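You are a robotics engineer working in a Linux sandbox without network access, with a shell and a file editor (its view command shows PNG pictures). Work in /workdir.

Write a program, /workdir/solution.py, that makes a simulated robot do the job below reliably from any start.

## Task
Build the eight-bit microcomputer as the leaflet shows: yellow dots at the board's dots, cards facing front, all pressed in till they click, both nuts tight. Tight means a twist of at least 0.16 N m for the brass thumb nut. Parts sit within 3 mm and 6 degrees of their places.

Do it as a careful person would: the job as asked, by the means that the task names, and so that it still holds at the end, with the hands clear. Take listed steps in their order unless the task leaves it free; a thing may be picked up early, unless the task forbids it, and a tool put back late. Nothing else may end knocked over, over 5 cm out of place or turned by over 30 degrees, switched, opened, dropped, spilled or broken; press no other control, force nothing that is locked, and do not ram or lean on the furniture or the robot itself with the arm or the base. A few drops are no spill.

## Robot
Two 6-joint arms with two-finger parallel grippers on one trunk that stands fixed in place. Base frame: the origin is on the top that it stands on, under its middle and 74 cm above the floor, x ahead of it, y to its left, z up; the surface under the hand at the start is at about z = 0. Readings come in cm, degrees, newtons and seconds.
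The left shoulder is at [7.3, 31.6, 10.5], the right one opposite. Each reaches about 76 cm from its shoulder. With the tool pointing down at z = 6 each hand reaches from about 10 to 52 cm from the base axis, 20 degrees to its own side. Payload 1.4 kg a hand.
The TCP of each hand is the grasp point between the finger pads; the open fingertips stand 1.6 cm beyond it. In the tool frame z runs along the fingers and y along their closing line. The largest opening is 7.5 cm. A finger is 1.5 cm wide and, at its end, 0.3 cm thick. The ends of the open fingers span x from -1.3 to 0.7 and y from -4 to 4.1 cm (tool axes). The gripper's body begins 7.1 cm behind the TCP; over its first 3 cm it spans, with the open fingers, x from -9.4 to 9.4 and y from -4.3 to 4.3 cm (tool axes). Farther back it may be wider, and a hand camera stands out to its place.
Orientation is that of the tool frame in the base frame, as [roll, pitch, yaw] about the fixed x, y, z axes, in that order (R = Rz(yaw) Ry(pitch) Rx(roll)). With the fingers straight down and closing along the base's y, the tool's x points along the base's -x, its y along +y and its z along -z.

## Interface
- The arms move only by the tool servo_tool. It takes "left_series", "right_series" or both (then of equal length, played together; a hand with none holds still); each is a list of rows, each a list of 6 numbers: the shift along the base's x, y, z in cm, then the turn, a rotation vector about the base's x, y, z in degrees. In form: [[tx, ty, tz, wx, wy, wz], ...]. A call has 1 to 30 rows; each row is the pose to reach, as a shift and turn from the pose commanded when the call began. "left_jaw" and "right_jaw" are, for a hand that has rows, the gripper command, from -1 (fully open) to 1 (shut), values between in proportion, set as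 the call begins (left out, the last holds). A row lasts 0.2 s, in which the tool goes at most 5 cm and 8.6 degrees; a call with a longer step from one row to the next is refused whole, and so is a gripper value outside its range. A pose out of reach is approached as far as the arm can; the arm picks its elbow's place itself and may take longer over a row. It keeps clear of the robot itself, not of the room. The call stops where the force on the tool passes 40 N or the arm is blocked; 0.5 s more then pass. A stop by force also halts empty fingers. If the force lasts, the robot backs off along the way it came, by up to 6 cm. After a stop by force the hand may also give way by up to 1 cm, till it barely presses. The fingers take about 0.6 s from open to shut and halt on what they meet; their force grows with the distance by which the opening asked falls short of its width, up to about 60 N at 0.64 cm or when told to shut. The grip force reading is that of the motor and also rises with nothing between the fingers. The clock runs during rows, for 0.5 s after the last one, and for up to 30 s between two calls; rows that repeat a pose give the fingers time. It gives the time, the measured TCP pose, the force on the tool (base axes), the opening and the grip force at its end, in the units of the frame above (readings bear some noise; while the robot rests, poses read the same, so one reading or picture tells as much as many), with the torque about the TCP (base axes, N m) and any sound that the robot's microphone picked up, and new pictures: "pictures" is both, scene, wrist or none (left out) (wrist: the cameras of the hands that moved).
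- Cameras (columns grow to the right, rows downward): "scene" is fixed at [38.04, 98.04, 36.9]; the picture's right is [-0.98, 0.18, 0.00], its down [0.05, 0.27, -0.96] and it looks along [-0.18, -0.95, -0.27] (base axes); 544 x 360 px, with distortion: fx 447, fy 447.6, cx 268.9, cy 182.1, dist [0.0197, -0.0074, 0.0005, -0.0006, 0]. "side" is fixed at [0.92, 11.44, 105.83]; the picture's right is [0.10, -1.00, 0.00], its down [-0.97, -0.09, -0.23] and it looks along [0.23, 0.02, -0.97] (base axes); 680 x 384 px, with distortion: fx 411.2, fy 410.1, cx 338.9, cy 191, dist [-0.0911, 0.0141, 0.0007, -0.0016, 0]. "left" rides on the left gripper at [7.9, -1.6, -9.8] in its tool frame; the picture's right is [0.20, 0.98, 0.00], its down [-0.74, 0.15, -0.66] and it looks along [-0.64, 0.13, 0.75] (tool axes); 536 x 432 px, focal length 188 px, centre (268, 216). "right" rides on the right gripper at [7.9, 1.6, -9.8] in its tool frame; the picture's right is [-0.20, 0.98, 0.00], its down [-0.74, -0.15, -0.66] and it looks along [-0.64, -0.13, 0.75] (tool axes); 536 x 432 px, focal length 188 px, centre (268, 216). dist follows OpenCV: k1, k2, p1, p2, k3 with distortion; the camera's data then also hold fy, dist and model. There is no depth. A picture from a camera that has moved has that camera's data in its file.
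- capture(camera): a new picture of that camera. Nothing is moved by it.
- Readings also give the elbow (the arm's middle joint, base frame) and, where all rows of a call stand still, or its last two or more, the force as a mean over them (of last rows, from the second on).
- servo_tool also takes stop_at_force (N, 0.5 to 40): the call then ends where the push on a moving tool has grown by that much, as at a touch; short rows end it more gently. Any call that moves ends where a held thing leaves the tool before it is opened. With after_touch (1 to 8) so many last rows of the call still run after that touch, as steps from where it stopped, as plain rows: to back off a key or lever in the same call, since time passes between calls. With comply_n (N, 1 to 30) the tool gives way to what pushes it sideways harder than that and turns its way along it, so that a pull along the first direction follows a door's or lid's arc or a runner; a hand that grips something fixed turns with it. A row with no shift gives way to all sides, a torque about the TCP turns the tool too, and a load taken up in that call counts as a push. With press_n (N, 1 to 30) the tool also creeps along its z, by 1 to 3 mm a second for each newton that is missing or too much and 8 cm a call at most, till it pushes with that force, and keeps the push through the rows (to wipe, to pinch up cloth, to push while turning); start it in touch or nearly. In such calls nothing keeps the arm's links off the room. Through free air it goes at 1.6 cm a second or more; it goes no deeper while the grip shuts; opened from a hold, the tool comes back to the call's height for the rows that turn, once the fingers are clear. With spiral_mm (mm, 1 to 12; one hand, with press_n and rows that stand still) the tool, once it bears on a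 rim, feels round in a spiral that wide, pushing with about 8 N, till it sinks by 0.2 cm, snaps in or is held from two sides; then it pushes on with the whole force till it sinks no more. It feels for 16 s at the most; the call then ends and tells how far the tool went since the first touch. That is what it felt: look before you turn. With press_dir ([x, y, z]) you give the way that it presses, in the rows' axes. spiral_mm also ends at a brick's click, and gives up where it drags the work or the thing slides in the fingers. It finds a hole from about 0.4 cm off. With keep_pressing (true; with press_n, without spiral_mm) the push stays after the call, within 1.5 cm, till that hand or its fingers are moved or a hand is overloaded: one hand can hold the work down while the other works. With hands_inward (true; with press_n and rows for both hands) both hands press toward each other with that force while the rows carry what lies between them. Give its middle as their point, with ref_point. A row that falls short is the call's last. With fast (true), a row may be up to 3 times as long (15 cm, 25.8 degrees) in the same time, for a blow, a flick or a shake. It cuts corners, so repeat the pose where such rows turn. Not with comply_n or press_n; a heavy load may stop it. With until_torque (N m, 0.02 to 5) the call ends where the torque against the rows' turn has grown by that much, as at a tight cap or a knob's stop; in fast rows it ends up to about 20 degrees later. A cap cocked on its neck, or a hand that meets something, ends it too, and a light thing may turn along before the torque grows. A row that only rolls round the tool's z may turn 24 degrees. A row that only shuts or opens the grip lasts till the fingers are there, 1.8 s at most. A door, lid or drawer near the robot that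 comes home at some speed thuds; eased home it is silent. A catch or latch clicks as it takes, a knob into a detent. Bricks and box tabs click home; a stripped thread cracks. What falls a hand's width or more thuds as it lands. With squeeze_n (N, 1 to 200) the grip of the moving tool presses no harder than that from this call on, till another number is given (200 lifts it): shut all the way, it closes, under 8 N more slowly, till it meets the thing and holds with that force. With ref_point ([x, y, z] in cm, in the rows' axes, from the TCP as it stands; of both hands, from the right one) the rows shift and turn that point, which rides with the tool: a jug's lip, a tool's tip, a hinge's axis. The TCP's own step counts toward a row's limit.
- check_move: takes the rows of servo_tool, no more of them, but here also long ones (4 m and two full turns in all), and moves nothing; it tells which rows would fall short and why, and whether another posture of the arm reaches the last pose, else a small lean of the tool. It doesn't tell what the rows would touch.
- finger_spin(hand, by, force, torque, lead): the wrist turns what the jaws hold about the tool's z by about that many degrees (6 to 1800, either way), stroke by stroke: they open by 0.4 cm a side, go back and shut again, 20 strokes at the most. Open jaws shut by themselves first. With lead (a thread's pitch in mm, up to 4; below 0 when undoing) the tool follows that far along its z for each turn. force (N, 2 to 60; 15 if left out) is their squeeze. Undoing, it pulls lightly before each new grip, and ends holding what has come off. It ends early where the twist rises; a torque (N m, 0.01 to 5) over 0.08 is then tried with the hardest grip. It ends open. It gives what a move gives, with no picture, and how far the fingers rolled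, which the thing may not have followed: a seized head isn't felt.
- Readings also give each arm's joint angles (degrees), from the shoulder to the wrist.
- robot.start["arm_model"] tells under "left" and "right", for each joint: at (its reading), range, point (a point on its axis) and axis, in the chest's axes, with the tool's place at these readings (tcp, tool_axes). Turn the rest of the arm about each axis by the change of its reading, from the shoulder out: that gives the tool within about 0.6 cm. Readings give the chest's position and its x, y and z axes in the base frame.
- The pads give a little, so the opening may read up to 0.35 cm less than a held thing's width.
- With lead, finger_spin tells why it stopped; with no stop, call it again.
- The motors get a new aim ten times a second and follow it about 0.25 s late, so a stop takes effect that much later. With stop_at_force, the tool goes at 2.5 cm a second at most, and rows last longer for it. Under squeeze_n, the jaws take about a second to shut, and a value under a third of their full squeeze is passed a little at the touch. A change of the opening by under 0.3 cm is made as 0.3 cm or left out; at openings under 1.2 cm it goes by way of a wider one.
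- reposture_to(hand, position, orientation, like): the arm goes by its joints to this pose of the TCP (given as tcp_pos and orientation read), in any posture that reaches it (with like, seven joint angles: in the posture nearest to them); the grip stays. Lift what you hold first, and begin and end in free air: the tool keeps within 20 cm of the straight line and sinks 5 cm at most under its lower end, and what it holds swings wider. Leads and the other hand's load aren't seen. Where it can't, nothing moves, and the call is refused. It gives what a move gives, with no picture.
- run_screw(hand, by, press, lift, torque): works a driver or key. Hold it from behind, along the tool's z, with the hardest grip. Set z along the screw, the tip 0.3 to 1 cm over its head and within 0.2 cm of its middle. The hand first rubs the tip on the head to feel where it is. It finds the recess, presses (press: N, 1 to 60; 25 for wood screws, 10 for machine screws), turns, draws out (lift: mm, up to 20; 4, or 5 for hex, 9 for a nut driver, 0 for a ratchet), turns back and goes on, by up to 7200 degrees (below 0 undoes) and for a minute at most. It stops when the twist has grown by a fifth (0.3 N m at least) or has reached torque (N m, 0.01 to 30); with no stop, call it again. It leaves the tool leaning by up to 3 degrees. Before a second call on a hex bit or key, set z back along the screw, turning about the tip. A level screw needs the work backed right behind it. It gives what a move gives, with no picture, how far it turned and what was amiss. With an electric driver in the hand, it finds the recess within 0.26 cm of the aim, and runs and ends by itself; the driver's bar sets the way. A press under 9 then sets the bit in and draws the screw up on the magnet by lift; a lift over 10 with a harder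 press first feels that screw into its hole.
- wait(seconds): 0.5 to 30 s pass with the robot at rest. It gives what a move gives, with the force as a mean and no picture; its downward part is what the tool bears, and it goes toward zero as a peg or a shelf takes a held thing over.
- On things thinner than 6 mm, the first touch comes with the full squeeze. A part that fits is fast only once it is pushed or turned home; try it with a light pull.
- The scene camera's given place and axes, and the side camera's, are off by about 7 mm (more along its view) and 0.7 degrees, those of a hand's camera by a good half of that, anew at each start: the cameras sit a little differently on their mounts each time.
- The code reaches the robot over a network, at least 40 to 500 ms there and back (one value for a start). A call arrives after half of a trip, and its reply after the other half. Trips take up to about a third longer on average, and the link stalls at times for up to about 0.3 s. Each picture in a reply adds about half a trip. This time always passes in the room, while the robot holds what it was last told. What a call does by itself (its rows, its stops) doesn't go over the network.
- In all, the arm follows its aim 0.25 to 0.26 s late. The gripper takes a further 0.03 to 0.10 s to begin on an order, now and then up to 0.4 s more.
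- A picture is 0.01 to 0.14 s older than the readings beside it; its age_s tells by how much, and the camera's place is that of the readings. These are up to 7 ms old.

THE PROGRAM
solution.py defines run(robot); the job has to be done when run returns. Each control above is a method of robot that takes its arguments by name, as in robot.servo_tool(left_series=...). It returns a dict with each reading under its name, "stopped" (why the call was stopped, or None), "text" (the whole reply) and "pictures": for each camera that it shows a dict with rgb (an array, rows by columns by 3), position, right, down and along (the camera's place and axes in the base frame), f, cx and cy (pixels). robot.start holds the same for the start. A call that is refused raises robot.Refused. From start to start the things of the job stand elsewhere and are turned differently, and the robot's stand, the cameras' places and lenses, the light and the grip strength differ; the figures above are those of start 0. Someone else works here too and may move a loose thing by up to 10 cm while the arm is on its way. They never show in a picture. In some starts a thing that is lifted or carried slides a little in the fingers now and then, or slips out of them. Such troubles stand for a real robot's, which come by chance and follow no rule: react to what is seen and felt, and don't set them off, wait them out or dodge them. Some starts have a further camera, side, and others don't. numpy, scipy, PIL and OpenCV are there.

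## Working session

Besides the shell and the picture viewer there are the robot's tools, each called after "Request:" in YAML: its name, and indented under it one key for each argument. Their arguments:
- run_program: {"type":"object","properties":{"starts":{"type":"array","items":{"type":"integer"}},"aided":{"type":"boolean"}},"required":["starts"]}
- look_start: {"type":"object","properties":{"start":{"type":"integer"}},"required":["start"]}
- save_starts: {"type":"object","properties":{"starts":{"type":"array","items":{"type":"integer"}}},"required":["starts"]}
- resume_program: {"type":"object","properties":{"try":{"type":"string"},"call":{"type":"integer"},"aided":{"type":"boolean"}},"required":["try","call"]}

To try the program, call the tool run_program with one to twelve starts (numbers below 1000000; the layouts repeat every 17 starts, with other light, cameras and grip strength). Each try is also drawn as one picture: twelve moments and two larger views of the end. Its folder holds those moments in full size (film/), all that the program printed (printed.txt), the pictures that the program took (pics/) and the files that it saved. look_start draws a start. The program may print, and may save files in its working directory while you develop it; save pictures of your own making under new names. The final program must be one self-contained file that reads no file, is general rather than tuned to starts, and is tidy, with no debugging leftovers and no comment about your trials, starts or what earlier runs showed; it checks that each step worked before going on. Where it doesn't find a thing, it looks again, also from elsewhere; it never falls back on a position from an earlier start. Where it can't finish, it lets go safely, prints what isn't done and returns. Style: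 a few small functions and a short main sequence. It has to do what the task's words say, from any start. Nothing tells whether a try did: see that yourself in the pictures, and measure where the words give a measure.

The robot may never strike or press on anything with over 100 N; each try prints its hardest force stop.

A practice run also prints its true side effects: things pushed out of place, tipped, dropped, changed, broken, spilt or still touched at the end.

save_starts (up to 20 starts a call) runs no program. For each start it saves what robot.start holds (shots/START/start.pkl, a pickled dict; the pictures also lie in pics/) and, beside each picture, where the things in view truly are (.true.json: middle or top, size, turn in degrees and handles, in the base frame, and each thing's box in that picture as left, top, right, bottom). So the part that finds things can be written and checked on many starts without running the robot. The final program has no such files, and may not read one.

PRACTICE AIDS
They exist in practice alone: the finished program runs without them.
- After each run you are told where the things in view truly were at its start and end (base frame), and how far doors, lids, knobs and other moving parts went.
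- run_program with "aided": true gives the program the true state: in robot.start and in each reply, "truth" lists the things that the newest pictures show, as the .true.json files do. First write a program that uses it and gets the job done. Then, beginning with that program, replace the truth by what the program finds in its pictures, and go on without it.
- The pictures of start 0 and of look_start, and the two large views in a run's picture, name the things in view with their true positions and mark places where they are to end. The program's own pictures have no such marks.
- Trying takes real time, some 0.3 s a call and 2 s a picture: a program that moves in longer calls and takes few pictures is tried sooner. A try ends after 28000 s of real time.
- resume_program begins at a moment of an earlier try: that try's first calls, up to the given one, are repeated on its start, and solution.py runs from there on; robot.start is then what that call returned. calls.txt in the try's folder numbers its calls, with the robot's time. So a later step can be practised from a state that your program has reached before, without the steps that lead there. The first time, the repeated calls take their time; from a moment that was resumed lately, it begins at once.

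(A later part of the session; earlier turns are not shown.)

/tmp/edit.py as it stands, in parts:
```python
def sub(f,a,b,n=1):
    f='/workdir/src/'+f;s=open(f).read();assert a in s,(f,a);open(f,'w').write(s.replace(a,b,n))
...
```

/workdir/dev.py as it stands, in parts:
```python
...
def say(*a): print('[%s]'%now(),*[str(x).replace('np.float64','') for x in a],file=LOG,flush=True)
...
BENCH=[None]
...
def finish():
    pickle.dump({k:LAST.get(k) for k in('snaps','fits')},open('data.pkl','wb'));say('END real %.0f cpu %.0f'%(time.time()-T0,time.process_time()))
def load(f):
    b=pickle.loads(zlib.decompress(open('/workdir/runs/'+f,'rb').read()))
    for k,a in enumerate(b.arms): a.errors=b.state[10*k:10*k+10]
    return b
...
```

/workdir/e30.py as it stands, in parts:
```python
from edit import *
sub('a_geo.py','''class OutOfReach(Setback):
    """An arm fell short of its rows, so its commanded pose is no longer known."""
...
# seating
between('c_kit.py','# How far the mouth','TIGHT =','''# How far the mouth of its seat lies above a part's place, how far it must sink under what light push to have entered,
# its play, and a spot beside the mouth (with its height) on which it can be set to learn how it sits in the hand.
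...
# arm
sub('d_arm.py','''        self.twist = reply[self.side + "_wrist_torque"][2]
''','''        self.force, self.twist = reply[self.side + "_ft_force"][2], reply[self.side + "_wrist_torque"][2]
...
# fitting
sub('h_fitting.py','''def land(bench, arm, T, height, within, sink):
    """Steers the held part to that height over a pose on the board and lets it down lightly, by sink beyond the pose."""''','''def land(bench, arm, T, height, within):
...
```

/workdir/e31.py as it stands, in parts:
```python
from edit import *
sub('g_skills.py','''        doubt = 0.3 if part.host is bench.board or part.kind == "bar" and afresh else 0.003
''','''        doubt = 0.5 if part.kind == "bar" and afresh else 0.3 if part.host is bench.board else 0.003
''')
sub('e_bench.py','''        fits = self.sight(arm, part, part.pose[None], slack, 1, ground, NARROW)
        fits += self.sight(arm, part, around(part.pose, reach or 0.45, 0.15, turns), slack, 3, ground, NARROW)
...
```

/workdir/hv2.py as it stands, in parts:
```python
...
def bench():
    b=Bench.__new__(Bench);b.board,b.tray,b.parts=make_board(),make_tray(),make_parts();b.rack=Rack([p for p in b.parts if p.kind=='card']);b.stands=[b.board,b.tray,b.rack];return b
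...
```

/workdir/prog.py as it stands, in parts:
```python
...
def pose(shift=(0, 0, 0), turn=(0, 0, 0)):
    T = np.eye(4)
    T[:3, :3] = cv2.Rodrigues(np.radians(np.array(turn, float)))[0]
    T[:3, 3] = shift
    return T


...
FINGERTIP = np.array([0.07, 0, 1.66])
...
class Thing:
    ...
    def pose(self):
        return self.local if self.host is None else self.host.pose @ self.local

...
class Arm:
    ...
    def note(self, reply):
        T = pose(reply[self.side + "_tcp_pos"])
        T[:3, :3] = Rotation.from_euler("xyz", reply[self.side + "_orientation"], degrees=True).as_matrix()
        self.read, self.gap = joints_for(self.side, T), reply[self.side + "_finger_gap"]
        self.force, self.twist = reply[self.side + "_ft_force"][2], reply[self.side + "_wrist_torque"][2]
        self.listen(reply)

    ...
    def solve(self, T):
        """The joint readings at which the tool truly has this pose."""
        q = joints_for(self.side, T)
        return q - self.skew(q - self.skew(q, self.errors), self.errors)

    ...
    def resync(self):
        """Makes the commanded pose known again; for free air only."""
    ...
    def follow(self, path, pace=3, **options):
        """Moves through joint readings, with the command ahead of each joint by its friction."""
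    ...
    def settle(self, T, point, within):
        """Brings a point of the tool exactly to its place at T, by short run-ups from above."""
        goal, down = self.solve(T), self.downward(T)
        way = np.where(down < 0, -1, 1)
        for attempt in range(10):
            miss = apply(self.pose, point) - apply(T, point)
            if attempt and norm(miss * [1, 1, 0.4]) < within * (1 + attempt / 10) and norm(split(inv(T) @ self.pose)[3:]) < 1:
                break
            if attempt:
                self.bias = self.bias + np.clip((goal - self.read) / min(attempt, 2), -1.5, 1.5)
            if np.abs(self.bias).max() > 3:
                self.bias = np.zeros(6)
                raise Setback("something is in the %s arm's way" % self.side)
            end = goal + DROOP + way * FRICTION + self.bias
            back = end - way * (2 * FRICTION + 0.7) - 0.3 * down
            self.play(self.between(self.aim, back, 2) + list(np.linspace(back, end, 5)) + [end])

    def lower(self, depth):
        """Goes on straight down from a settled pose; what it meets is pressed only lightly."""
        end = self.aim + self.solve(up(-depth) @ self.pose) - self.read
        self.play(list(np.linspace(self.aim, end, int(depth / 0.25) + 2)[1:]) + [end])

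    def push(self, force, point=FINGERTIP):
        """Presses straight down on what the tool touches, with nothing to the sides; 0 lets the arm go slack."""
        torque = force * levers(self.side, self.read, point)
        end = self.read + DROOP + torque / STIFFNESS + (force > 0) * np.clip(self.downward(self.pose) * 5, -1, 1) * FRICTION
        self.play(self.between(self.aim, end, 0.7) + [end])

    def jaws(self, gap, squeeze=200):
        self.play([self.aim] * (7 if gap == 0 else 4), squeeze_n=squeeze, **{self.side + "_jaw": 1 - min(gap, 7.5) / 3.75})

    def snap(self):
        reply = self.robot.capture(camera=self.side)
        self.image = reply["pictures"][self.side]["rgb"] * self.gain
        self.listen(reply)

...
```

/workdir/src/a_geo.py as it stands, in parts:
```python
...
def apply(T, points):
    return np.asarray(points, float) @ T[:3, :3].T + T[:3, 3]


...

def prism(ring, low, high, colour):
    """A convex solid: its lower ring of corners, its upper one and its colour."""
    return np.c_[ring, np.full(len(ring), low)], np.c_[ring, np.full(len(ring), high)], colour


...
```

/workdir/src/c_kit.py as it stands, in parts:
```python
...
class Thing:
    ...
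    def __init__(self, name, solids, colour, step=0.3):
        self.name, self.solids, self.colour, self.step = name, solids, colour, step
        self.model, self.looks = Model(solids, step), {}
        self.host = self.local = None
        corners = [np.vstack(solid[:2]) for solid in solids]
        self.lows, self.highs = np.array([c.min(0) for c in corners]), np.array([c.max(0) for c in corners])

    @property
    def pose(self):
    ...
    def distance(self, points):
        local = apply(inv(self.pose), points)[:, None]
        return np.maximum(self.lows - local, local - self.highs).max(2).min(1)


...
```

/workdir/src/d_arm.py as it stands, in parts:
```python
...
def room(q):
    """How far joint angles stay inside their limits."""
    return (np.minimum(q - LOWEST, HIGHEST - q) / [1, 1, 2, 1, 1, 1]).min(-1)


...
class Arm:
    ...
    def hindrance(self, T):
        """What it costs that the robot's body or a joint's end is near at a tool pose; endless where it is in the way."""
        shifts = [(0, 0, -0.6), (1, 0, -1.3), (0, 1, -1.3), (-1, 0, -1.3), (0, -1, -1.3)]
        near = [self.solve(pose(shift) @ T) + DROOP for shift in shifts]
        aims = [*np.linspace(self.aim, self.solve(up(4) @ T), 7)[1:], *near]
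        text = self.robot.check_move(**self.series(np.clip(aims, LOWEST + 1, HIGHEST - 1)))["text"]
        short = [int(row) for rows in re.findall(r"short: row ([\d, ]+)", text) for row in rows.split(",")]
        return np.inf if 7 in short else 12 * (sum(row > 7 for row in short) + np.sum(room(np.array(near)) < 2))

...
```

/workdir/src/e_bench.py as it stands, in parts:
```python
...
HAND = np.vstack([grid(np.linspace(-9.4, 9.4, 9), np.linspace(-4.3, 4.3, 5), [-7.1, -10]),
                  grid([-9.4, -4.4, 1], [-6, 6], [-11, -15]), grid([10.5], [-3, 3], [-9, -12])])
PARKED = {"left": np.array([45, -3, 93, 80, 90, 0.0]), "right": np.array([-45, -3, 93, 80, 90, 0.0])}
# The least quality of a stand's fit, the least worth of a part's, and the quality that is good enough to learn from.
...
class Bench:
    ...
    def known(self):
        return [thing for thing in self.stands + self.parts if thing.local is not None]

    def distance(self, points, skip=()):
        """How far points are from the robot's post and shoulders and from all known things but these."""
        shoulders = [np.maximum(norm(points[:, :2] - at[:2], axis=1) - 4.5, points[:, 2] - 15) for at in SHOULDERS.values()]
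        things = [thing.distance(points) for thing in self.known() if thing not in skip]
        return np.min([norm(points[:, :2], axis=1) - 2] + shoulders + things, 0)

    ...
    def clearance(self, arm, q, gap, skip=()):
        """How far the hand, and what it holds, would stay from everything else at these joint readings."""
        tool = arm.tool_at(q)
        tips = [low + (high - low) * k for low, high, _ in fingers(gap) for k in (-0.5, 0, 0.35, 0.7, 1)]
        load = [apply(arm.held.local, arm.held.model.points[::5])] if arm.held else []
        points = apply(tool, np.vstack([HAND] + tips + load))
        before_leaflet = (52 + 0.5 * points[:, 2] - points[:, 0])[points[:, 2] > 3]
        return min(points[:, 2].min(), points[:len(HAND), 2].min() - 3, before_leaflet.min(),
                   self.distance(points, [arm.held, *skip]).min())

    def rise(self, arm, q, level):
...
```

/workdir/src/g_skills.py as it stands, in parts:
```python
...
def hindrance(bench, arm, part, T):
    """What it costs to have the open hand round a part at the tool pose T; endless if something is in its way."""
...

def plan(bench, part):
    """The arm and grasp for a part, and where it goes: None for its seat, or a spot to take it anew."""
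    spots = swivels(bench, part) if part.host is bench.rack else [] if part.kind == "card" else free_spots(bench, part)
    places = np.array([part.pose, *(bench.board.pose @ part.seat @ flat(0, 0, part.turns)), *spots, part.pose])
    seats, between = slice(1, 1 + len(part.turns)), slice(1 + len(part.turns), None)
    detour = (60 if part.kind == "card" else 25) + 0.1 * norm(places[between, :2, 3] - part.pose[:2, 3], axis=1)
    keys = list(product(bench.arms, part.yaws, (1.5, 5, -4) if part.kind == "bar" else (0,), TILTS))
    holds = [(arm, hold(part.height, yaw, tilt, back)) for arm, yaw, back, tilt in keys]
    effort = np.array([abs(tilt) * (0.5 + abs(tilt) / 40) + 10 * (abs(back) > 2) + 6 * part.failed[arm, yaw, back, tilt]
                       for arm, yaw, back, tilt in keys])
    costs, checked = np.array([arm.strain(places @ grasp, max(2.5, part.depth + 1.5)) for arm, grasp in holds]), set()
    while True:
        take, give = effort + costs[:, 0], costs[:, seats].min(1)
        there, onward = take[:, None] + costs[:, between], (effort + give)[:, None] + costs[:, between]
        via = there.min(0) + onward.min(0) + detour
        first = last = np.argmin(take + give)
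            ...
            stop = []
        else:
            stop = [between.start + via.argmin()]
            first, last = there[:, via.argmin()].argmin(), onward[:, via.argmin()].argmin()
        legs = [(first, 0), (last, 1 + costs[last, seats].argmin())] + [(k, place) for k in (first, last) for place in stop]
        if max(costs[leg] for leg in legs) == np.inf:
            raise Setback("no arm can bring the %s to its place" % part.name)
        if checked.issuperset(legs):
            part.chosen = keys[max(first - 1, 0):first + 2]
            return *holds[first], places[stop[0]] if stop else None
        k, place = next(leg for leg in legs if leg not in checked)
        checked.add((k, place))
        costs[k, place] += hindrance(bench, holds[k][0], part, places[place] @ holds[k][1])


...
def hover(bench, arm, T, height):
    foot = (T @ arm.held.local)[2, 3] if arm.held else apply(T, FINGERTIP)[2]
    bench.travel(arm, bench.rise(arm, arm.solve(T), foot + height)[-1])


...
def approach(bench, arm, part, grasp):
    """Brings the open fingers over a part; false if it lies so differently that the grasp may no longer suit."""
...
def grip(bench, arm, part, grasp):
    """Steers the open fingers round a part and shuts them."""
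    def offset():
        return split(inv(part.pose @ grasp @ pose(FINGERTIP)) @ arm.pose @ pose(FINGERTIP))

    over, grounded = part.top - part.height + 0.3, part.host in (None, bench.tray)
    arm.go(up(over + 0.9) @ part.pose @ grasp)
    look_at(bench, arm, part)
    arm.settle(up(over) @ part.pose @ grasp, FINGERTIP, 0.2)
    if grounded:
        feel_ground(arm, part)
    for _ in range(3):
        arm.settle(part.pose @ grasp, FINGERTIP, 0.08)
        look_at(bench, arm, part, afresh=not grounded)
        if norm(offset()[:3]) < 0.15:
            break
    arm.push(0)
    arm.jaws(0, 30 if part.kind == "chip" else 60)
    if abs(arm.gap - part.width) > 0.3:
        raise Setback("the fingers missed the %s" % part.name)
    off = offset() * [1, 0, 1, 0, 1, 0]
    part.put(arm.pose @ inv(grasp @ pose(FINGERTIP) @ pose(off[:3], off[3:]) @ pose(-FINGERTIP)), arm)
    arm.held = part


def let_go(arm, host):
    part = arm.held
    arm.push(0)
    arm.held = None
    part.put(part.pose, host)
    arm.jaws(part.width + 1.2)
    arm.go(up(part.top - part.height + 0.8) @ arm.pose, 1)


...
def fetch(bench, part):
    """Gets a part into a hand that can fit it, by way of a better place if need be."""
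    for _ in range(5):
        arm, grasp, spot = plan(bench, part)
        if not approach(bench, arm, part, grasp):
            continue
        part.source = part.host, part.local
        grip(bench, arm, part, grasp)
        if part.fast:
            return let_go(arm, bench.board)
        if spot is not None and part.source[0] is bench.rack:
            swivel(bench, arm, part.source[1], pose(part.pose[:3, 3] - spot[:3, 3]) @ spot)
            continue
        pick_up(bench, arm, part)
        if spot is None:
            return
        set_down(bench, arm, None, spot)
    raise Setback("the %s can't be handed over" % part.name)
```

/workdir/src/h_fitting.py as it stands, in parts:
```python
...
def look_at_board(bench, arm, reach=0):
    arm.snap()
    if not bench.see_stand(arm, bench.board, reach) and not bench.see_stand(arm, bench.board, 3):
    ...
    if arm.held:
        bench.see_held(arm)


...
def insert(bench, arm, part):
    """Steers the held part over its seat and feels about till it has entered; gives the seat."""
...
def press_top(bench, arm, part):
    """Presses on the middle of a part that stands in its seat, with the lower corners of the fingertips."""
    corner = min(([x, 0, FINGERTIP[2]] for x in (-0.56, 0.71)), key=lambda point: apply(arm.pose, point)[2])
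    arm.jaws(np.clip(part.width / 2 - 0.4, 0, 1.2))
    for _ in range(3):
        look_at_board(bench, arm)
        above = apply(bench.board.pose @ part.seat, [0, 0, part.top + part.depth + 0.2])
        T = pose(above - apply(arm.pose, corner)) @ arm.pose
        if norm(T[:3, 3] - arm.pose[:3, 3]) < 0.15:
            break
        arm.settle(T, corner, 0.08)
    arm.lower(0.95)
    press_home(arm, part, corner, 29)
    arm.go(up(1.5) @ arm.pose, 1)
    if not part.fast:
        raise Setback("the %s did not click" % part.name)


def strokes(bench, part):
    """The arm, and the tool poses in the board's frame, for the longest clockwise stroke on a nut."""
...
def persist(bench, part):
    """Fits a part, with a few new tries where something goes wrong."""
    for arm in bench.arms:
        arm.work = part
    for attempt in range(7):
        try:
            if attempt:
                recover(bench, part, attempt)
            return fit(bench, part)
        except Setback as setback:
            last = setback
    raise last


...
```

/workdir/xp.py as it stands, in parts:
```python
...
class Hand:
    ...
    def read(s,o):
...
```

```bash
cd /workdir && cat src/b_vision.py; cat edit.py; cat plantest.py; cat hv2.py
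```

```text
# ---------------------------------------------------------------- matching models to pictures

FOCAL, CENTRE, FREE_ROWS = 187.5, np.array([268.0, 216.0]), 262
TABLE, SHADE = (115, 135, 155), 0.7
SILVER = (155, 145, 137)  # mirrors the room, so it may look lighter or darker than what is beside it
NARROW = (3, 2, 2, 1.5, 1, 1)
WIDE = (8, 6, 4, 4, 3) + NARROW
WIDEST = (14, 12, 10) + WIDE


def pixels(points):
    return points[..., :2] / np.maximum(points[..., 2:], 0.5) * FOCAL + CENTRE


def sample(image, uv):
    return cv2.remap(image, uv.astype(np.float32), None, cv2.INTER_LINEAR, borderMode=cv2.BORDER_REPLICATE)


class Model:
    """Convex solids with points along their edges, among other solids that hide them or lie behind."""

    def __init__(self, solids, step, others=()):
        planes, self.first, rows, self.own = [], [], [], len(solids)
        solids = [*solids, *others]
        for k, (low, high, _) in enumerate(solids):
            low2, high2 = np.roll(low, -1, 0), np.roll(high, -1, 0)
            top = unit(np.cross(low[1] - low[0], low[2] - low[1]))
            side = unit(np.cross(low2 - low, high - low))
            self.first.append(len(planes))
            planes += [np.r_[n, n @ p] for n, p in zip([top, -top, *side], [high[0], low[0], *low])]
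            for i in range(len(low) if k < self.own else 0):
                for a, b, *faces in ((high[i], high2[i], top, side[i]), (low[i], low2[i], -top, side[i]),
                                     (low[i], high[i], side[i - 1], side[i])):
                    count = max(1, int(norm(b - a) / step)) if norm(b - a) > 0.06 else 0
                    rows += [np.r_[a + (b - a) * (j + 1) / (count + 1), unit(b - a), faces[0], faces[1], k]
                             for j in range(count)]
        rows = np.array(rows)
        self.points, self.tangents, self.face1, self.face2 = np.split(rows[:, :12], 4, 1)
        self.owner, self.planes = rows[:, 12].astype(int), np.array(planes)
        self.colours = np.array([colour for _, _, colour in solids], float)

    def cast(self, eye, rays):
        """The solid that each ray meets first, and how far along it."""
        slope = rays @ self.planes[:, :3].T
        slope[np.abs(slope) < 1e-9] = 1e-9
        t = (self.planes[:, 3] - self.planes[:, :3] @ eye) / slope
        near = np.maximum.reduceat(np.where(slope < 0, t, -1e9), self.first, 1)
        far = np.minimum.reduceat(np.where(slope > 0, t, 1e9), self.first, 1)
        near[(near > far) | (near < 0)] = np.inf
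        return near.argmin(1), near.min(1)

    def edges(self, T, hidden):
        """The edge points in view, the way outward at each, and the step in colour across it."""
        eye, seen = inv(T)[:3, 3], apply(T, self.points)
        rays, uv = self.points - eye, pixels(seen)
        front1, front2 = (self.face1 * rays).sum(1) < 0, (self.face2 * rays).sum(1) < 0
        fold = front1 & front2 & (self.face1[:, 2] > 0.9)
        i = np.flatnonzero(((front1 != front2) | fold) & (seen[:, 2] > 3) & (np.abs(uv - CENTRE) < CENTRE - 3).all(1)
                           & (sample(hidden, uv[None])[0] == 0))
        out = unit(np.cross(rays[i], self.tangents[i]))
        out *= np.sign((out * (self.face2[i] + np.where(fold[i, None], -1, 1) * self.face1[i])).sum(1))[:, None]
        pixel = out * seen[i, 2:] / FOCAL
        inner, depth = self.cast(eye, rays[i] - 0.1 * pixel)
        outer, behind = self.cast(eye, rays[i] + 0.7 * pixel)
        own = self.colours[self.owner[i]] * np.where(front1[i] & (self.face1[i, 2] > 0.9), 1, SHADE)[:, None]
        beyond = np.where(np.isfinite(behind)[:, None], self.colours[outer], TABLE)
        step = own - np.where(fold[i, None], SHADE * own, beyond)
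        shiny = (self.colours[self.owner[i]] == SILVER).all(1) | (beyond == SILVER).all(1)
        keep = (inner == self.owner[i]) & np.isfinite(depth) & (behind > 0.97) & ((norm(step, axis=1) > 25) | shiny)
        return self.points[i[keep]], out[keep], (unit(step) * ~shiny[:, None])[keep]


def nearest_edges(image, T, points, out, step, reach):
    """Where the picture shows each edge point, the edge's normal there, and how plain it is."""
    seen = apply(T, points)
    uv = pixels(seen)
    across = unit(np.cross(seen, np.cross(out @ T[:3, :3].T, seen)))
    along = unit(pixels(seen + 0.01 * np.cross(unit(seen), across)) - uv)
    normal = along[:, ::-1] * [1, -1]
    normal *= np.sign((normal * (pixels(seen + 0.01 * across) - uv)).sum(1))[:, None]
    s = np.arange(-2 * reach - 2, 2 * reach + 2.1, 0.5)
    line = uv[:, None] + s[None, :, None] * normal[:, None]
    profile = sum(sample(image, line + k * along[:, None]) for k in (-1, 0, 1)) / 3
    change = (profile[:, :-2] - profile[:, 2:]) * 140 / (40 + profile.mean((1, 2)))[:, None, None]
    slope = np.where(step.any(1)[:, None], (change * step[:, None]).sum(2), norm(change, axis=2) - 2)
    slope, s = (slope[:, :-2] + 2 * slope[:, 1:-1] + slope[:, 2:]) / 4, s[2:-2]
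    peak = (slope[:, 1:-1] >= slope[:, :-2]) & (slope[:, 1:-1] > slope[:, 2:])
    score = peak * np.sqrt(np.clip(slope[:, 1:-1], 0, 60)) * np.exp(-0.5 * (s[1:-1] / reach) ** 2)
    best = score.argmax(1) + 1
    left, middle, right = (slope[np.arange(len(best)), best + k] for k in (-1, 0, 1))
    shift = s[best] + 0.25 * np.clip((left - right) / np.minimum(left - 2 * middle + right, -1e-6), -1, 1)
    return uv + shift[:, None] * normal, normal, np.clip((middle - 4) / 16, 0, 1) * (score.max(1) > 0)


def track(image, hidden, model, start, slack, reaches, pivot=np.eye(4)):
    """The model's pose before the camera, and the share of its edges that fit, both lengthwise and crosswise.

    It may leave start by about slack: shifts and turns in the axes of pivot, a frame on the model.
    """
    T, prior = start, np.diag(1 / np.array(slack, float) ** 2)
    for k, reach in enumerate(reaches):
        if k in (0, len(reaches) // 2, len(reaches) - 1):
            points, out, step = model.edges(T, hidden)
            if len(points) < 12:
                return start, 0
        uv, normal, plain = nearest_edges(image, T, points, out, step, reach)
        for _ in range(4):
            seen = apply(T, points)
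            miss = ((uv - pixels(seen)) * normal).sum(1)
            weight = plain / (1 + (miss / (0.45 * reach)) ** 2) ** 2
            pull = np.c_[normal, -(normal * seen[:, :2]).sum(1) / seen[:, 2]] * FOCAL / seen[:, 2:] @ (T @ pivot)[:3, :3]
            J = np.c_[pull, np.radians(np.cross(apply(inv(pivot), points), pull))]
            change = np.linalg.solve(J.T @ (J * weight[:, None]) + prior,
                                     J.T @ (weight * miss) - prior @ split(inv(start @ pivot) @ T @ pivot))
            T = T @ pivot @ pose(change[:3], change[3:]) @ inv(pivot)
    telling = unit(pull)[:, :2] ** 2 + 0.001
    return T, np.sqrt(np.prod(weight @ telling / telling.sum(0)))


def tones(colours):
    """Red and blue against green, and brightness, as logarithms."""
    return np.log(np.asarray(colours, np.float32) + 12) @ np.float32([[1, 0, 1 / 3], [-1, -1, 1 / 3], [0, 1, 1 / 3]])


def yellow(image):
    """Where a picture is yellow or, as under a glare, plainly yellower than all round."""
    red, blue, bright = cv2.split(tones(cv2.GaussianBlur(image, (0, 0), 0.6)))
    beside = cv2.morphologyEx(blue, cv2.MORPH_CLOSE, np.ones((15, 15)))
    return np.uint8(((blue < -0.55) | (blue < np.minimum(beside - 0.15, -0.2)) & (bright > 4.9)) & (red > -0.2))


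def swatches(solids, grain, ground=None):
    """Points on the solids' tops, grouped by colour, and on the ground around them, grouped by side.

    Gives the points, their tones, their shares in each group and the groups' weights.
    """
    solids = [solid for solid in solids if np.ptp(solid[0][:, :2], axis=0).min() > 1.5 * grain]
    model, half = Model(solids, 99), np.abs(np.vstack([low for low, _, _ in solids])).max(0)[:2]
    middle = solids[0][1][0, 2] / 2
    xy = grid(*(grain * np.arange(-n, n + 1) for n in (half + middle + 3.2 * grain) // grain))
    solid, depth = model.cast(np.array([0, 0, 999]), np.c_[xy, np.full(len(xy), -999)])
    hit, beyond = np.isfinite(depth), np.c_[xy - half, -xy - half]
    points = np.c_[xy, np.where(hit, 999 * (1 - depth), middle)]
    colours = np.where(hit[:, None], model.colours[solid], ground or 0)
    inner = [hit & (colours == colour).all(1) for colour in np.unique(colours[hit], axis=0)]
    outer = [(beyond[:, k] > middle + grain) & ((beyond > 0).sum(1) == 1) for k in range(4 if ground else 0)]
    groups = [np.random.default_rng(0).permutation(np.flatnonzero(group))[:2 + int(group.sum() ** 0.5)] for group in inner + outer]
    weights = np.array([1 / len(inner)] * len(inner) + [0.2] * len(outer))
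    order, sizes = np.concatenate(groups), np.array([len(group) for group in groups])
    return points[order], tones(colours[order]), np.repeat(np.diag(1 / sizes), sizes, 0), weights / weights.sum()


def likeness(image, hidden, sample_set, poses):
    """How well the picture's colours agree with swatches at each of these poses before the camera, up to 1."""
    points, wanted, shares, weights = sample_set
    picture, scores = np.dstack([tones(image), 1 - np.float32(hidden)]), [[]]
    picture[[0, -1], :, 3] = picture[:, [0, -1], 3] = 0
    shiny = norm(wanted - tones(SILVER), axis=1) < 0.001
    spread = np.float32(np.c_[0.06 + 0.3 * np.abs(wanted[:, :2] - [0.07, -0.09]), 0.3 + 0.4 * shiny])
    for T in np.split(np.float32(poses), range(3000, len(poses), 3000)) if len(poses) else []:
        found = sample(picture, pixels(points.astype(np.float32) @ T[:, :3, :3].transpose(0, 2, 1) + T[:, None, :3, 3]))
        miss, seen = found[..., :3] - wanted, found[..., 3]
        miss[..., 2] -= 0.7 * ((miss[..., 2] * seen).sum(1) / (seen.sum(1) + 1e-3))[:, None]
        agreement = seen / (1 + ((miss / spread) ** 2).sum(2) / 3) ** 2 + 0.2 * (1 - seen)
        scores.append(np.exp(np.log(0.02 + agreement @ shares) @ weights))
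    return np.concatenate(scores)


def promising(scores, marks, count, apart):
    """The indices of the best scores, no two of which have their marks within that distance."""
    scores, chosen = scores.copy(), []
    while len(chosen) < count and scores.max(initial=0) > 0:
        chosen.append(scores.argmax())
        scores[norm(marks - marks[chosen[-1]], axis=1) < apart] = 0
    return chosen
def sub(f,a,b,n=1):
    f='/workdir/src/'+f;s=open(f).read();assert a in s,(f,a);open(f,'w').write(s.replace(a,b,n))
def between(f,a,b,new):
    f='/workdir/src/'+f;s=open(f).read();i=s.index(a);j=s.index(b,i) if b else len(s);open(f,'w').write(s[:i]+new+s[j:])
from ev import *
Arm.hindrance=lambda s,T:(ASK.append(1),0 if np.min(norm(apply(T,HAND)[:,:2]-SHOULDERS[s.side][:2],axis=1))>6.5 else np.inf)[1]
Bench.make_way=lambda *a:None
for lay in map(int,sys.argv[1:]):
    b=Bench(R());cheat(b,lay);b.rack.home=b.rack.pose;out=[];t0=time.time();ASK=[]
    for p in b.parts:
        s=''
        try:
            for _ in range(3):
                a,g,spot=prog.plan(b,p);s+='%s%.0f'%(a.side[0],np.degrees(np.arccos(-g[2,2])))
                if spot is None: break
                if p.kind=='card': s+='[%.0f]'%(yaw_of(spot)-yaw_of(p.pose));b.rack.put(spot@inv(p.local))
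                else: p.put(spot)
                s+='>'
        except Setback: s+='FAIL'
        p.put(b.board.pose@p.seat,b.board)
        if p.kind=='nut':
            try: a,t=prog.strokes(b,p);s+='(%s%.0f:%d)'%(a.side[0],np.degrees(np.arccos(-t[0][2,2])),6*len(t))
            except Setback: s+='(FAIL)'
        out.append(s)
    print(lay,' '.join(out[:7]),'|',' '.join(out[7:12]),'|',' '.join(out[12:]),'%.0fs'%(time.time()-t0),len(ASK),flush=True)
# replays see_held over the logged holding episodes; arg: slide put in at the 3rd picture
import sys
from data import *
import prog
from dev import true_rel
for k in('see_held','sight','see_stand','see_part'): pass
import importlib;importlib.reload(prog)
from prog import *
def bench():
    b=Bench.__new__(Bench);b.board,b.tray,b.parts=make_board(),make_tray(),make_parts();b.rack=Rack([p for p in b.parts if p.kind=='card']);b.stands=[b.board,b.tray,b.rack];return b
def arm(s,last):
    a=Arm.__new__(Arm);a.side,a.read,a.gap,a.mount,a.errors,a.held=s['side'],s['read'],s['gap'],last[s['side']]['mount'],s['errors'].copy(),None
    a.image=image(s['file'])*last[s['side']]['gain'];return a
def episodes(pat):
    for d in sorted(glob.glob('/workdir/runs/'+pat)):
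        D,S=snaps(d);last={s['side']:s for s in S};F={}
        for f in D['fits']: F.setdefault(f['n'],{})[f['kind']]=f
        ep=[]
        for s in S+[dict(held=None)]:
            if s['held'] and 'held' in F.get(s['n'],{}): ep.append((s,F[s['n']]))
            elif ep and not s['held']: yield d[-11:],ep,last;ep=[]
if __name__=='__main__':
    kinds,slide=sys.argv[2].split(','),float(sys.argv[3]);b=bench();P={p.name:p for p in b.parts};E={}
    for d,ep,last in episodes(sys.argv[1]):
        part=P[ep[0][0]['held'][0]]
        if part.kind not in kinds and part.name not in kinds: continue
        local=ep[0][0]['held'][1];row=[]
        for k,(s,f) in enumerate(ep[:7]):
            a=arm(s,last)
            for p in b.parts: p.host=p.local=None
            b.board.put(a.camera@f['stand']['T'])
            for n,L in f['stand']['on'].items(): P[n].host,P[n].local=b.board,L
            part.host,part.local,a.held=a,local,part
            tr=true_rel(s['truth'],part)
            if tr is None: continue
            rel=lambda:(inv(b.board.pose@part.seat)@part.pose)[:3,3]
            if k==0 and tr[4]<3: correct_height(a,part,tr[2]+.03+(tr[4]*.16 if part.kind=='bar' else 0)-rel()[2])
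            if k==2 and slide: part.local=part.local@part.pads()@flat(slide,0)@inv(part.pads())
            b.see_held(a);local=part.local;e=(rel()-tr[:3])[:2]
            e=e@(part.seat@part.pads())[:2,:2] if part.kind!='nut' else e@(inv(b.board.pose)@part.pose@part.pads())[:2,:2]
            row.append(e)
        if len(row)>3:
            E.setdefault(part.name,[]).extend(row[3:])
            if np.abs(row[3:]).max()>float(os.environ.get('TH',.17)): print(d,part.name[:8],' '.join('%+.2f/%+.2f'%tuple(e) for e in row))
    for n,e in E.items(): print(n,len(e),'mean',np.mean(e,0),'rms',np.sqrt(np.mean(np.square(e),0)))
```

```bash
cd /workdir; ls runs/030_start114 | head -40; grep -n "FIT front nut" -A140 runs/030_start114/log.txt | grep -vE "see board|settle" | cut -c1-200 | tail -60
```

```text
calls.txt
data.pkl
film
film.png
log.txt
pics
printed.txt
solution.py
state_116.pkl
state_1164.pkl
state_128.pkl
state_188.pkl
state_249.pkl
state_348.pkl
state_414.pkl
state_43.pkl
state_473.pkl
state_519.pkl
state_578.pkl
state_640.pkl
state_693.pkl
state_746.pkl
state_795.pkl
state_869.pkl
811:[1164] FIT front nut real 2312 cpu 145
812-[1168]  plan front nut right tilt 5 [  9.52  18.67 107.54  55.33  94.86 -76.06] None 7.2s
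813-[1172]     see tray  w 0.40 q 0.55 3 [ 0.01 -0.19 -0.    0.24 -0.39  0.82]
814-[1172]     see front nut  w 0.39 q 0.42 [-0.02  0.01 -0.    0.  ]
815-[1172]  grip
816-[1174]     see tray  w 0.40 q 0.55  [-0.08  0.06 -0.02  0.08 -0.04 -0.27]
817-[1174]     see front nut  w 0.37 q 0.42 [-0.    0.01 -0.    0.  ]
819-[1177]   height 0.08
821-[1181]     see front nut  w 0.20 q 0.22 [ 0.22 -0.05 -0.   -0.  ]
823-[1185]     see front nut  w 0.22 q 0.22 [-0.02  0.05 -0.   -0.  ]
825-[1187]     see front nut  w 0.21 q 0.22 [ 0.01  0.   -0.    0.  ]
826-[1189]    grip 2.27 55.7
827-[1190]  insert
829-[1194]     held w 0.13 q 0.19 moved 0.00 rel [-0.01  0.11  3.9  15.63] true [   0.13    0.01    3.9  -164.      0.  ]
830-[1194]  gauge
832-[1199]     held w 0.13 q 0.24 moved 0.07 rel [-0.35  2.83  1.44 15.59] true [  -0.36    2.75    1.4  -164.      1.  ]
835-[1202]     held w 0.14 q 0.22 moved 0.09 rel [-0.02  2.87  0.67 14.71] true [   0.05    2.77    0.7  -165.      0.  ]
836-[1204]    push 2 [1.9 0.2 4.2] [ 0.01  0.01 -0.04]
838-[1205]     held w 0.18 q 0.21 moved 0.04 rel [-0.01  2.77  0.   14.75] true [   0.15    2.75    0.   -165.      1.  ]
839-[1205]   landed [0.  2.8 0. ] miss [-0.01 -0.03  0.  ]
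840-[1205]   height -0.00
842-[1209]     held w 0.15 q 0.12 moved 0.00 rel [-0.29  0.24  1.95 14.81] true [  -0.15    0.16    1.9  -165.      1.  ]
845-[1216]     held w 0.16 q 0.19 moved 0.05 rel [ 0.1   0.12  1.16 15.03] true [   0.22   -0.01    1.2  -165.      0.  ]
848-[1223]     held w 0.13 q 0.16 moved 0.01 rel [ 0.03  0.04  1.09 14.93] true [   0.11   -0.09    1.1  -165.      1.  ]
849-[1225]    push 2 [ 0.7 -0.7  4.6] [ 0.04 -0.05 -0.02]
851-[1226]     held w 0.15 q 0.23 moved 0.05 rel [-0.04  0.03  0.5  14.79] true [   0.03    0.03    0.5  -165.      0.  ]
852-[1226]   landed [0.  0.  0.8] miss [-0.04  0.03 -0.3 ]
853-[1229]  tighten
854-[1237]  strokes right 222 tilt 0
858-[1248]    grip 2.27 49.3
859-[1252]    turn 0.06 [-0.38 -1.54  0.62 -1.12 -1.06  0.55] 2.27
862-[1262]    grip 2.3 49.6
863-[1266]    turn 0.07 [-0.29 -1.78  0.53 -0.98 -0.77  0.9 ] 2.3
866-[1278]    grip 2.24 48.5
867-[1282]    turn 0.08 [-0.43 -1.59  0.49 -1.01 -0.71  0.79] 2.24
870-[1292]    grip 2.21 48.7
871-[1296]    turn 0.06 [-0.45 -1.72  0.86 -1.31 -1.17  0.73] 2.21
874-[1306]    grip 2.27 46.6
875-[1307]   !! stopped in row 5 (right hand): the torque grew by the amount asked; the commanded pose is now the measured one []
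876-[1307]    turn 0.04 [0. 0. 0. 0. 0. 0.] 2.27
877-[1308]    turn 0.57 [-0.26 -0.87 -1.87 -1.1   1.13  4.86] 2.27
878-[1311]  withdraw
879-[1319] END real 2644 cpu 156
```

```bash
cd /workdir && tail -32 runs/030_start114/calls.txt | cut -c1-220; cat runs/030_start114/printed.txt | tail -30 | cut -c1-400
```

```text
1288 2579.0 s servo_tool
1289 2581.3 s servo_tool
1290 2581.5 s capture
1291 2583.0 s servo_tool
1292 2585.4 s servo_tool
1293 2592.2 s servo_tool
1294 2597.7 s servo_tool
1295 2603.2 s servo_tool
1296 2604.1 s servo_tool
1297 2605.6 s servo_tool
1298 2607.7 s servo_tool
1299 2613.3 s servo_tool
1300 2618.8 s servo_tool
1301 2624.3 s servo_tool
1302 2625.4 s servo_tool
1303 2627.8 s servo_tool
1304 2628.0 s capture
1305 2629.5 s servo_tool
1306 2632.0 s servo_tool
1307 2633.6 s servo_tool
1308 2634.9 s servo_tool
1309 2637.1 s servo_tool
1310 2638.8 s servo_tool
1311 2640.5 s servo_tool
1312 2642.0 s servo_tool
1313 2642.9 s reposture_to
1314 2644.6 s servo_tool
1315 2647.1 s servo_tool
1316 2648.0 s reposture_to
1317 2653.7 s servo_tool
1318 2659.2 s servo_tool
1319 2661.2 s servo_tool
```

```bash
cd /workdir && cat > e32.py <<'EOF'
from edit import *
# 2: tops of things against the hand's body
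sub('a_geo.py','''def prism(''','''def outside(points, lows, highs):
    """How far points lie outside the boxes that have these corners."""
    return np.maximum(lows - points[:, None], points[:, None] - highs).max(2).min(1)


def prism(''')
sub('c_kit.py','''        local = apply(inv(self.pose), points)[:, None]
        return np.maximum(self.lows - local, local - self.highs).max(2).min(1)
''','''        return outside(apply(inv(self.pose), points), self.lows, self.highs)
''')
sub('c_kit.py','''np.array([c.max(0) for c in corners])
''','''np.array([c.max(0) for c in corners])
        self.peaks = np.vstack([high for _, high, _ in solids])
''')
sub('e_bench.py','''        return min(points[:, 2].min(), points[:len(HAND), 2].min() - 3, before_leaflet.min(),
                   self.distance(points, [arm.held, *skip]).min())
''','''        peaks = np.vstack([apply(inv(tool) @ thing.pose, thing.peaks) for thing in self.known() if thing is not arm.held])
        return min(points[:, 2].min(), points[:len(HAND), 2].min() - 3, before_leaflet.min(),
                   self.distance(points, [arm.held, *skip]).min(), outside(peaks, *BODY).min())
''')
sub('e_bench.py','''PARKED =''','''BODY = np.array([[[-9.4, -4.3, -15]], [[9.4, 4.3, -7.1]]])
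PARKED =''')
# 3: near the robot's own body
sub('d_arm.py','''        shifts = [(0, 0, -0.6), (1, 0, -1.3), (0, 1, -1.3), (-1, 0, -1.3), (0, -1, -1.3)]
''','''        shifts = [(0, 0, -0.6)] + [(x, y, z) for z in (-1.3, 2) for x, y in ((1, 0), (0, 1), (-1, 0), (0, -1))]
''')
sub('d_arm.py','''12 * (sum(row > 7 for row in short) + np.sum(room(np.array(near)) < 2))''','''9 * (sum(row > 5 for row in short) + np.sum(room(np.array(near)) < 2))''')
EOF
python e32.py && ./build.sh && cat ev.py | head -30; (OMP_NUM_THREADS=1 python - <<'EOF'
import subprocess
EOF
); grep -n "FIT processor" -A60 runs/030_start116/log.txt | grep -vE "see board|settle" | cut -c1-220 | head -60
```

```text
import os;os.chdir('/tmp')
import sys;sys.path.insert(0,'/workdir')
import dev,prog,time,data
from dev import *
from data import snaps,arm_of,image,fits as old_fits,PARTS
import glob
class R:
    start={s+k:v for s,y in(('left',30),('right',-30)) for k,v in(('_tcp_pos',[35,y,12]),('_orientation',[180,0,180]),('_finger_gap',7.5),('_wrist_torque',[0,0,0]),('_ft_force',[0,0,0]),('_finger_force',0))}|dict(text='',time=0,stopped=None)
def gain(ims):
    p=np.array(ims)[:,:262:3,::3].reshape(-1,3)+20;r=p[:,2]/p[:,0]
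    return np.float32(TABLE/(np.median(p[r>np.percentile(r,75)],0)-20))
def session(d):
    D,S=snaps(d);b=Bench(R());BENCH[0]=b;t=Bench(R());cheat(t,int(d.split('start')[1])%17)
    G={s:gain([image(x['file']) for x in S[:8] if x['side']==s]) for s in('left','right')}
    M={s['side']:s['mount'] for s in S};V=[]
    for s in S[:12 if '023_' in d else 8]:
        a=arm_of(d,s);a.mount=M[a.side];a.errors=b.arms[a.side=='right'].errors;a.image=a.image*G[a.side];V.append(a)
    return b,t,V
def sessions(p='02[345]_*'): return sorted(glob.glob('/workdir/runs/'+p))
45:[50] FIT processor real 355 cpu 63
46-[55]  plan processor right tilt 5 [ 11.71  14.25 109.54  49.83  91.13  16.04] [ 23.  -9.   0.  -0.  -0. -90.] 7.9s
47-[58]     see tray  w 0.34 q 0.37 3 [-0.03 -0.26 -0.58 -0.27  0.35  0.44]
48-[58]     see processor  w 0.34 q 0.41 [ 0.02  0.01 -0.   -1.52]
49-[58]  grip
50-[60]     see tray  w 0.26 q 0.22  [-0.22 -0.12 -0.14 -0.73  0.75  0.74]
51-[60]     see processor  w 0.34 q 0.39 [ 0.04  0.01 -0.01  0.84]
53-[62]   height 0.05
55-[65]     see processor  w 0.24 q 0.37 [-0.2  -0.01  0.   -0.22]
57-[67]     see processor  w 0.26 q 0.40 [ 0.01 -0.06 -0.    0.42]
58-[69]    grip 5.11 30.8
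59-[70]  set_down
60-[74] SETBACK something is in the right arm's way
61-[74]  recover
62-[82]   confirm board ['0.35/0.50', '0.35/0.50', '0.35/0.50', '0.10/0.06', '0.35/0.50'] [34.3   1.29  0.1   1.05  0.38 99.5 ]
64-[82]  set_down
65-[86]     see tray  w 0.29 q 0.29 3 [ 0.48 -0.06  0.18  0.69 -0.84 -0.07]
67:[92] FIT processor real 451 cpu 69
68-[97]  plan processor right tilt 10 [ 8.81 29.2  93.39 64.48 87.13 14.61] [ 20. -12.   0.   0.   0.   0.] 4.9s
69-[100]     see tray  w 0.30 q 0.27 3 [-0.08  0.15  0.17  1.24  1.07  0.22]
70-[100]     see processor  w 0.35 q 0.43 [-0.06  0.01  0.    0.86]
71-[100]  grip
72-[102]     see tray  w 0.25 q 0.24  [-0.04  0.1   0.05 -0.46  0.01  0.  ]
73-[102]     see processor  w 0.30 q 0.42 [-0.   -0.03  0.   -1.13]
75-[104]   height -0.16
77-[107]     see processor  w 0.19 q 0.37 [-0.05  0.05  0.    0.68]
79-[110]     see processor  w 0.21 q 0.36 [-0.01 -0.04  0.   -0.67]
80-[112]    grip 5.11 30.8
81-[113]  set_down
82-[121] SETBACK something is in the right arm's way
83-[121]  recover
84-[130]   confirm board ['0.37/0.51', '0.37/0.51', '0.37/0.51', '0.37/0.51', '0.09/0.07'] [34.58  1.04  0.05  0.76  0.3  99.09]
86-[130]  set_down
87-[134]     see tray  w 0.28 q 0.25 3 [ 0.07 -0.08 -0.05 -0.81 -0.38  0.3 ]
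89:[140] FIT processor real 554 cpu 76
90-[145]  plan processor right tilt 5 [ 11.99  14.91 109.73  48.39  92.1   16.64] [ 20. -12.   0.   0.   0.   0.] 4.6s
91-[148]     see tray  w 0.31 q 0.28 3 [ 0.01 -0.22 -0.2   0.27 -0.45 -0.72]
92-[148]     see processor  w 0.34 q 0.37 [-0.06  0.   -0.   -0.52]
93-[148]  grip
94-[150]     see tray  w 0.29 q 0.28  [-0.1   0.06  0.04 -0.07 -0.41 -0.11]
95-[150]     see processor  w 0.32 q 0.37 [ 0.01  0.02 -0.    1.71]
97-[152]   height -0.07
99-[155]     see processor  w 0.24 q 0.37 [-0.12 -0.06  0.   -0.13]
101-[157]     see processor  w 0.27 q 0.41 [-0.02 -0.01 -0.   -0.03]
102-[159]    grip 5.11 31.3
103-[160]  set_down
104-[167] SETBACK something is in the right arm's way
105-[167]  recover
106-[175]   confirm board ['0.37/0.50', '0.09/0.09', '0.09/0.07', '0.37/0.50', '0.37/0.50'] [34.74  0.97  0.02  0.62  0.3  99.1 ]
108-[175]  set_down
109-[179]     see tray  w 0.29 q 0.28 3 [ 0.26  0.    0.05 -0.19  0.25  0.77]
111:[186] FIT processor real 659 cpu 83
112-[191]  plan processor right tilt 15 [ 13.54   6.65 119.69  37.28  95.21  18.67] [ 23.  -9.   0.  -0.  -0. -90.] 6.4s
113-[194]     see tray  w 0.29 q 0.27 3 [ 0.03 -0.1  -0.15  0.03 -0.56 -0.16]
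114-[194]     see processor  w 0.36 q 0.39 [-0.03  0.09 -0.    0.4 ]
115-[194]  grip
116-[196]     see tray  w 0.28 q 0.29  [-0.11  0.14  0.01  0.09 -0.21 -0.17]
117-[196]     see processor  w 0.30 q 0.38 [-0.   -0.01 -0.    0.12]
119-[198]   height -0.04
121-[200]     see processor  w 0.27 q 0.40 [-0.11  0.12 -0.   -0.57]
```

```bash
cd /workdir && cat > e33.py <<'EOF'
from edit import *
sub('g_skills.py','''def plan(''','''def patch(T):
    return tuple(T[:2, 3] // 6)


def plan(''')
sub('g_skills.py','''part.pose[:2, 3], axis=1)
    keys''','''part.pose[:2, 3], axis=1)
    detour += [15 * part.failed[patch(T)] for T in places[between]]
    keys''')
sub('g_skills.py','''part.chosen = keys[max(first - 1, 0):first + 2]''','''part.chosen = keys[max(first - 1, 0):first + 2] + [patch(places[place]) for place in stop]''')
sub('g_skills.py','''    over, grounded = part.top - part.height + 0.3, part.host in (None, bench.tray)
''','''    over, grounded = part.top - part.height + 0.3, part.host is None or part.host is bench.tray and part.height < 0.9
''')
sub('g_skills.py','''    for _ in range(5):
        arm, grasp, spot = plan(bench, part)
        if not approach(bench, arm, part, grasp):
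            continue
''','''    for count in range(6):
        arm, grasp, spot = plan(bench, part)
        if not approach(bench, arm, part, grasp) or not count and arm.hindrance(part.pose @ grasp):
            continue
''')
sub('g_skills.py','''part.top - part.height + 0.8) @ arm.pose, 1)''','''part.top - part.height + 1.1) @ arm.pose, 1)''')
sub('h_fitting.py','''part.top + part.depth + 0.2]''','''part.top + part.depth + 0.45]''')
sub('h_fitting.py','''arm.lower(0.95)''','''arm.lower(1.2)''')
sub('h_fitting.py','''for attempt in range(7)''','''for attempt in range(10)''')
EOF
python e33.py && ./build.sh && (OMP_NUM_THREADS=1 nohup python plantest.py 0 1 2 3 4 5 6 7 8 9 10 11 12 13 14 15 16 > /tmp/plan_new.txt 2>&1 &) 
cat > solution.py <<'EOF'
import sys; sys.path.insert(0,'/workdir')
from dev import *
def nutz(arm):
    arm.snap();say('   nuts',[(t['centre'],t['foot_top_z'],t['yaw'],t['tilt']) for t in arm.truth if 'nut' in t['name']])
def run(robot):
  try:
    b=load('030_start114/state_1164.pkl');BENCH[0]=b;N[0]=1319
    for a in b.arms: a.robot=robot;a.note(robot.start);a.resync()
    part=b.parts[-1]
    for p in b.parts: 
        if not hasattr(p,'peaks'): p.peaks=np.vstack([h for _,h,_ in p.solids])
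    for p in b.stands: p.peaks=np.vstack([h for _,h,_ in p.solids])
    part.host,part.local=b.board,part.seat
    arm,tools=prog.strokes(b,part)
    hover(b,arm,b.board.pose@tools[0],2);arm.jaws(3.6);look_at_board(b,arm,3);nutz(arm)
    for k in range(9):
        arm.settle(b.board.pose@tools[0],FINGERTIP,.1);look_at_board(b,arm)
        path=[arm.solve(b.board.pose@T) for T in tools]
        arm.follow(path[:1]);arm.jaws(0,50);q0=arm.read[5]
        for q in path[1:] if k<2 else path[3::3]:
            arm.follow([q]);say('  step',k,'%.0f'%(arm.read[5]-q0),arm.twist,arm.F,arm.gap)
            if arm.twist>.42: break
        arm.push(0);arm.jaws(3.6);nutz(arm)
        arm.follow(path[np.argmin(norm(np.array(path)-arm.read,axis=1))::-1])
        if k==2: pass
  except Exception: say(traceback.format_exc());print('crash')
  finally: finish()
EOF
```

```text
(no output)
```

Request:
resume_program:
  try: "030_start114"
  call: 1319
  aided: true

```text
start 114: the program ran to its end; ended at 3093 s after 236 calls; force stops 0; side effects: none; picture: runs/031_start114/film.png
truly, at the start (base frame, cm): green main board middle [37.3, -5.2, 4.9], turned -79.0 degrees; hold-down bar middle [15.6, 21.1, 0.5], turned -177.0 degrees; white processor chip middle [33.8, -30.8, 0.8], turned -93.0 degrees; black memory chip middle [23.9, -37.1, 0.8], turned -93.0 degrees; black memory chip middle [29.0, -30.2, 0.8], turned -93.0 degrees; grey window chip middle [19.4, -29.7, 0.8], turned -93.0 degrees; purple timer chip middle [28.7, -37.3, 0.8], turned -93.0 degrees; silver clock module middle [33.4, -38.2, 0.9], turned -93.0 degrees; blue relay middle [19.1, -36.9, 1.3], turned -93.0 degrees; red circuit card middle [41.9, 25.0, 3.9], turned -75.0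 degrees; yellow circuit card middle [33.8, 22.8, 3.9], turned -75.0 degrees; blue circuit card middle [50.0, 27.1, 3.9], turned -75.0 degrees; white circuit card middle [45.9, 26.0, 3.9], turned -75.0 degrees; black circuit card middle [37.8, 23.9, 3.9], turned -75.0 degrees; brass thumb nut middle [38.3, -37.6, 1.1], turned -93.0 degrees; brass thumb nut middle [38.6, -30.4, 1.1], turned -93.0 degrees
truly, at the end (base frame, cm): green main board middle [37.3, -5.2, 4.9], turned -79.0 degrees; hold-down bar middle [36.2, 0.9, 8.5], turned 101.0 degrees; white processor chip middle [44.6, -9.7, 1.9], turned -79.0 degrees; black memory chip middle [40.1, -7.7, 1.9], turned -79.0 degrees; black memory chip middle [41.2, -13.4, 1.9], turned -79.0 degrees; grey window chip middle [36.2, -8.5, 1.9], turned -79.0 degrees; purple timer chip middle [37.3, -14.2, 1.9], turned -79.0 degrees; silver clock module middle [32.0, -9.3, 1.9], turned -80.0 degrees; blue relay middle [33.2, -15.0, 2.4], turned -79.0 degrees; red circuit card middle [41.2, 1.9, 4.9], turned -79.0 degrees; yellow circuit card middle [38.7, 1.4, 4.9], turned -79.0 degrees; blue circuit card middle [36.1, 0.9, 4.9], turned -79.0 degrees; white circuit card middle [33.6, 0.4, 4.9], turned -79.0 degrees; black circuit card middle [31.0, -0.2, 4.9], turned -79.0 degrees; brass thumb nut middle [44.2, 2.5, 9.7], turned 152.0 degrees; brass thumb nut middle [28.1, -0.7, 9.7], turned 63.0 degrees
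```

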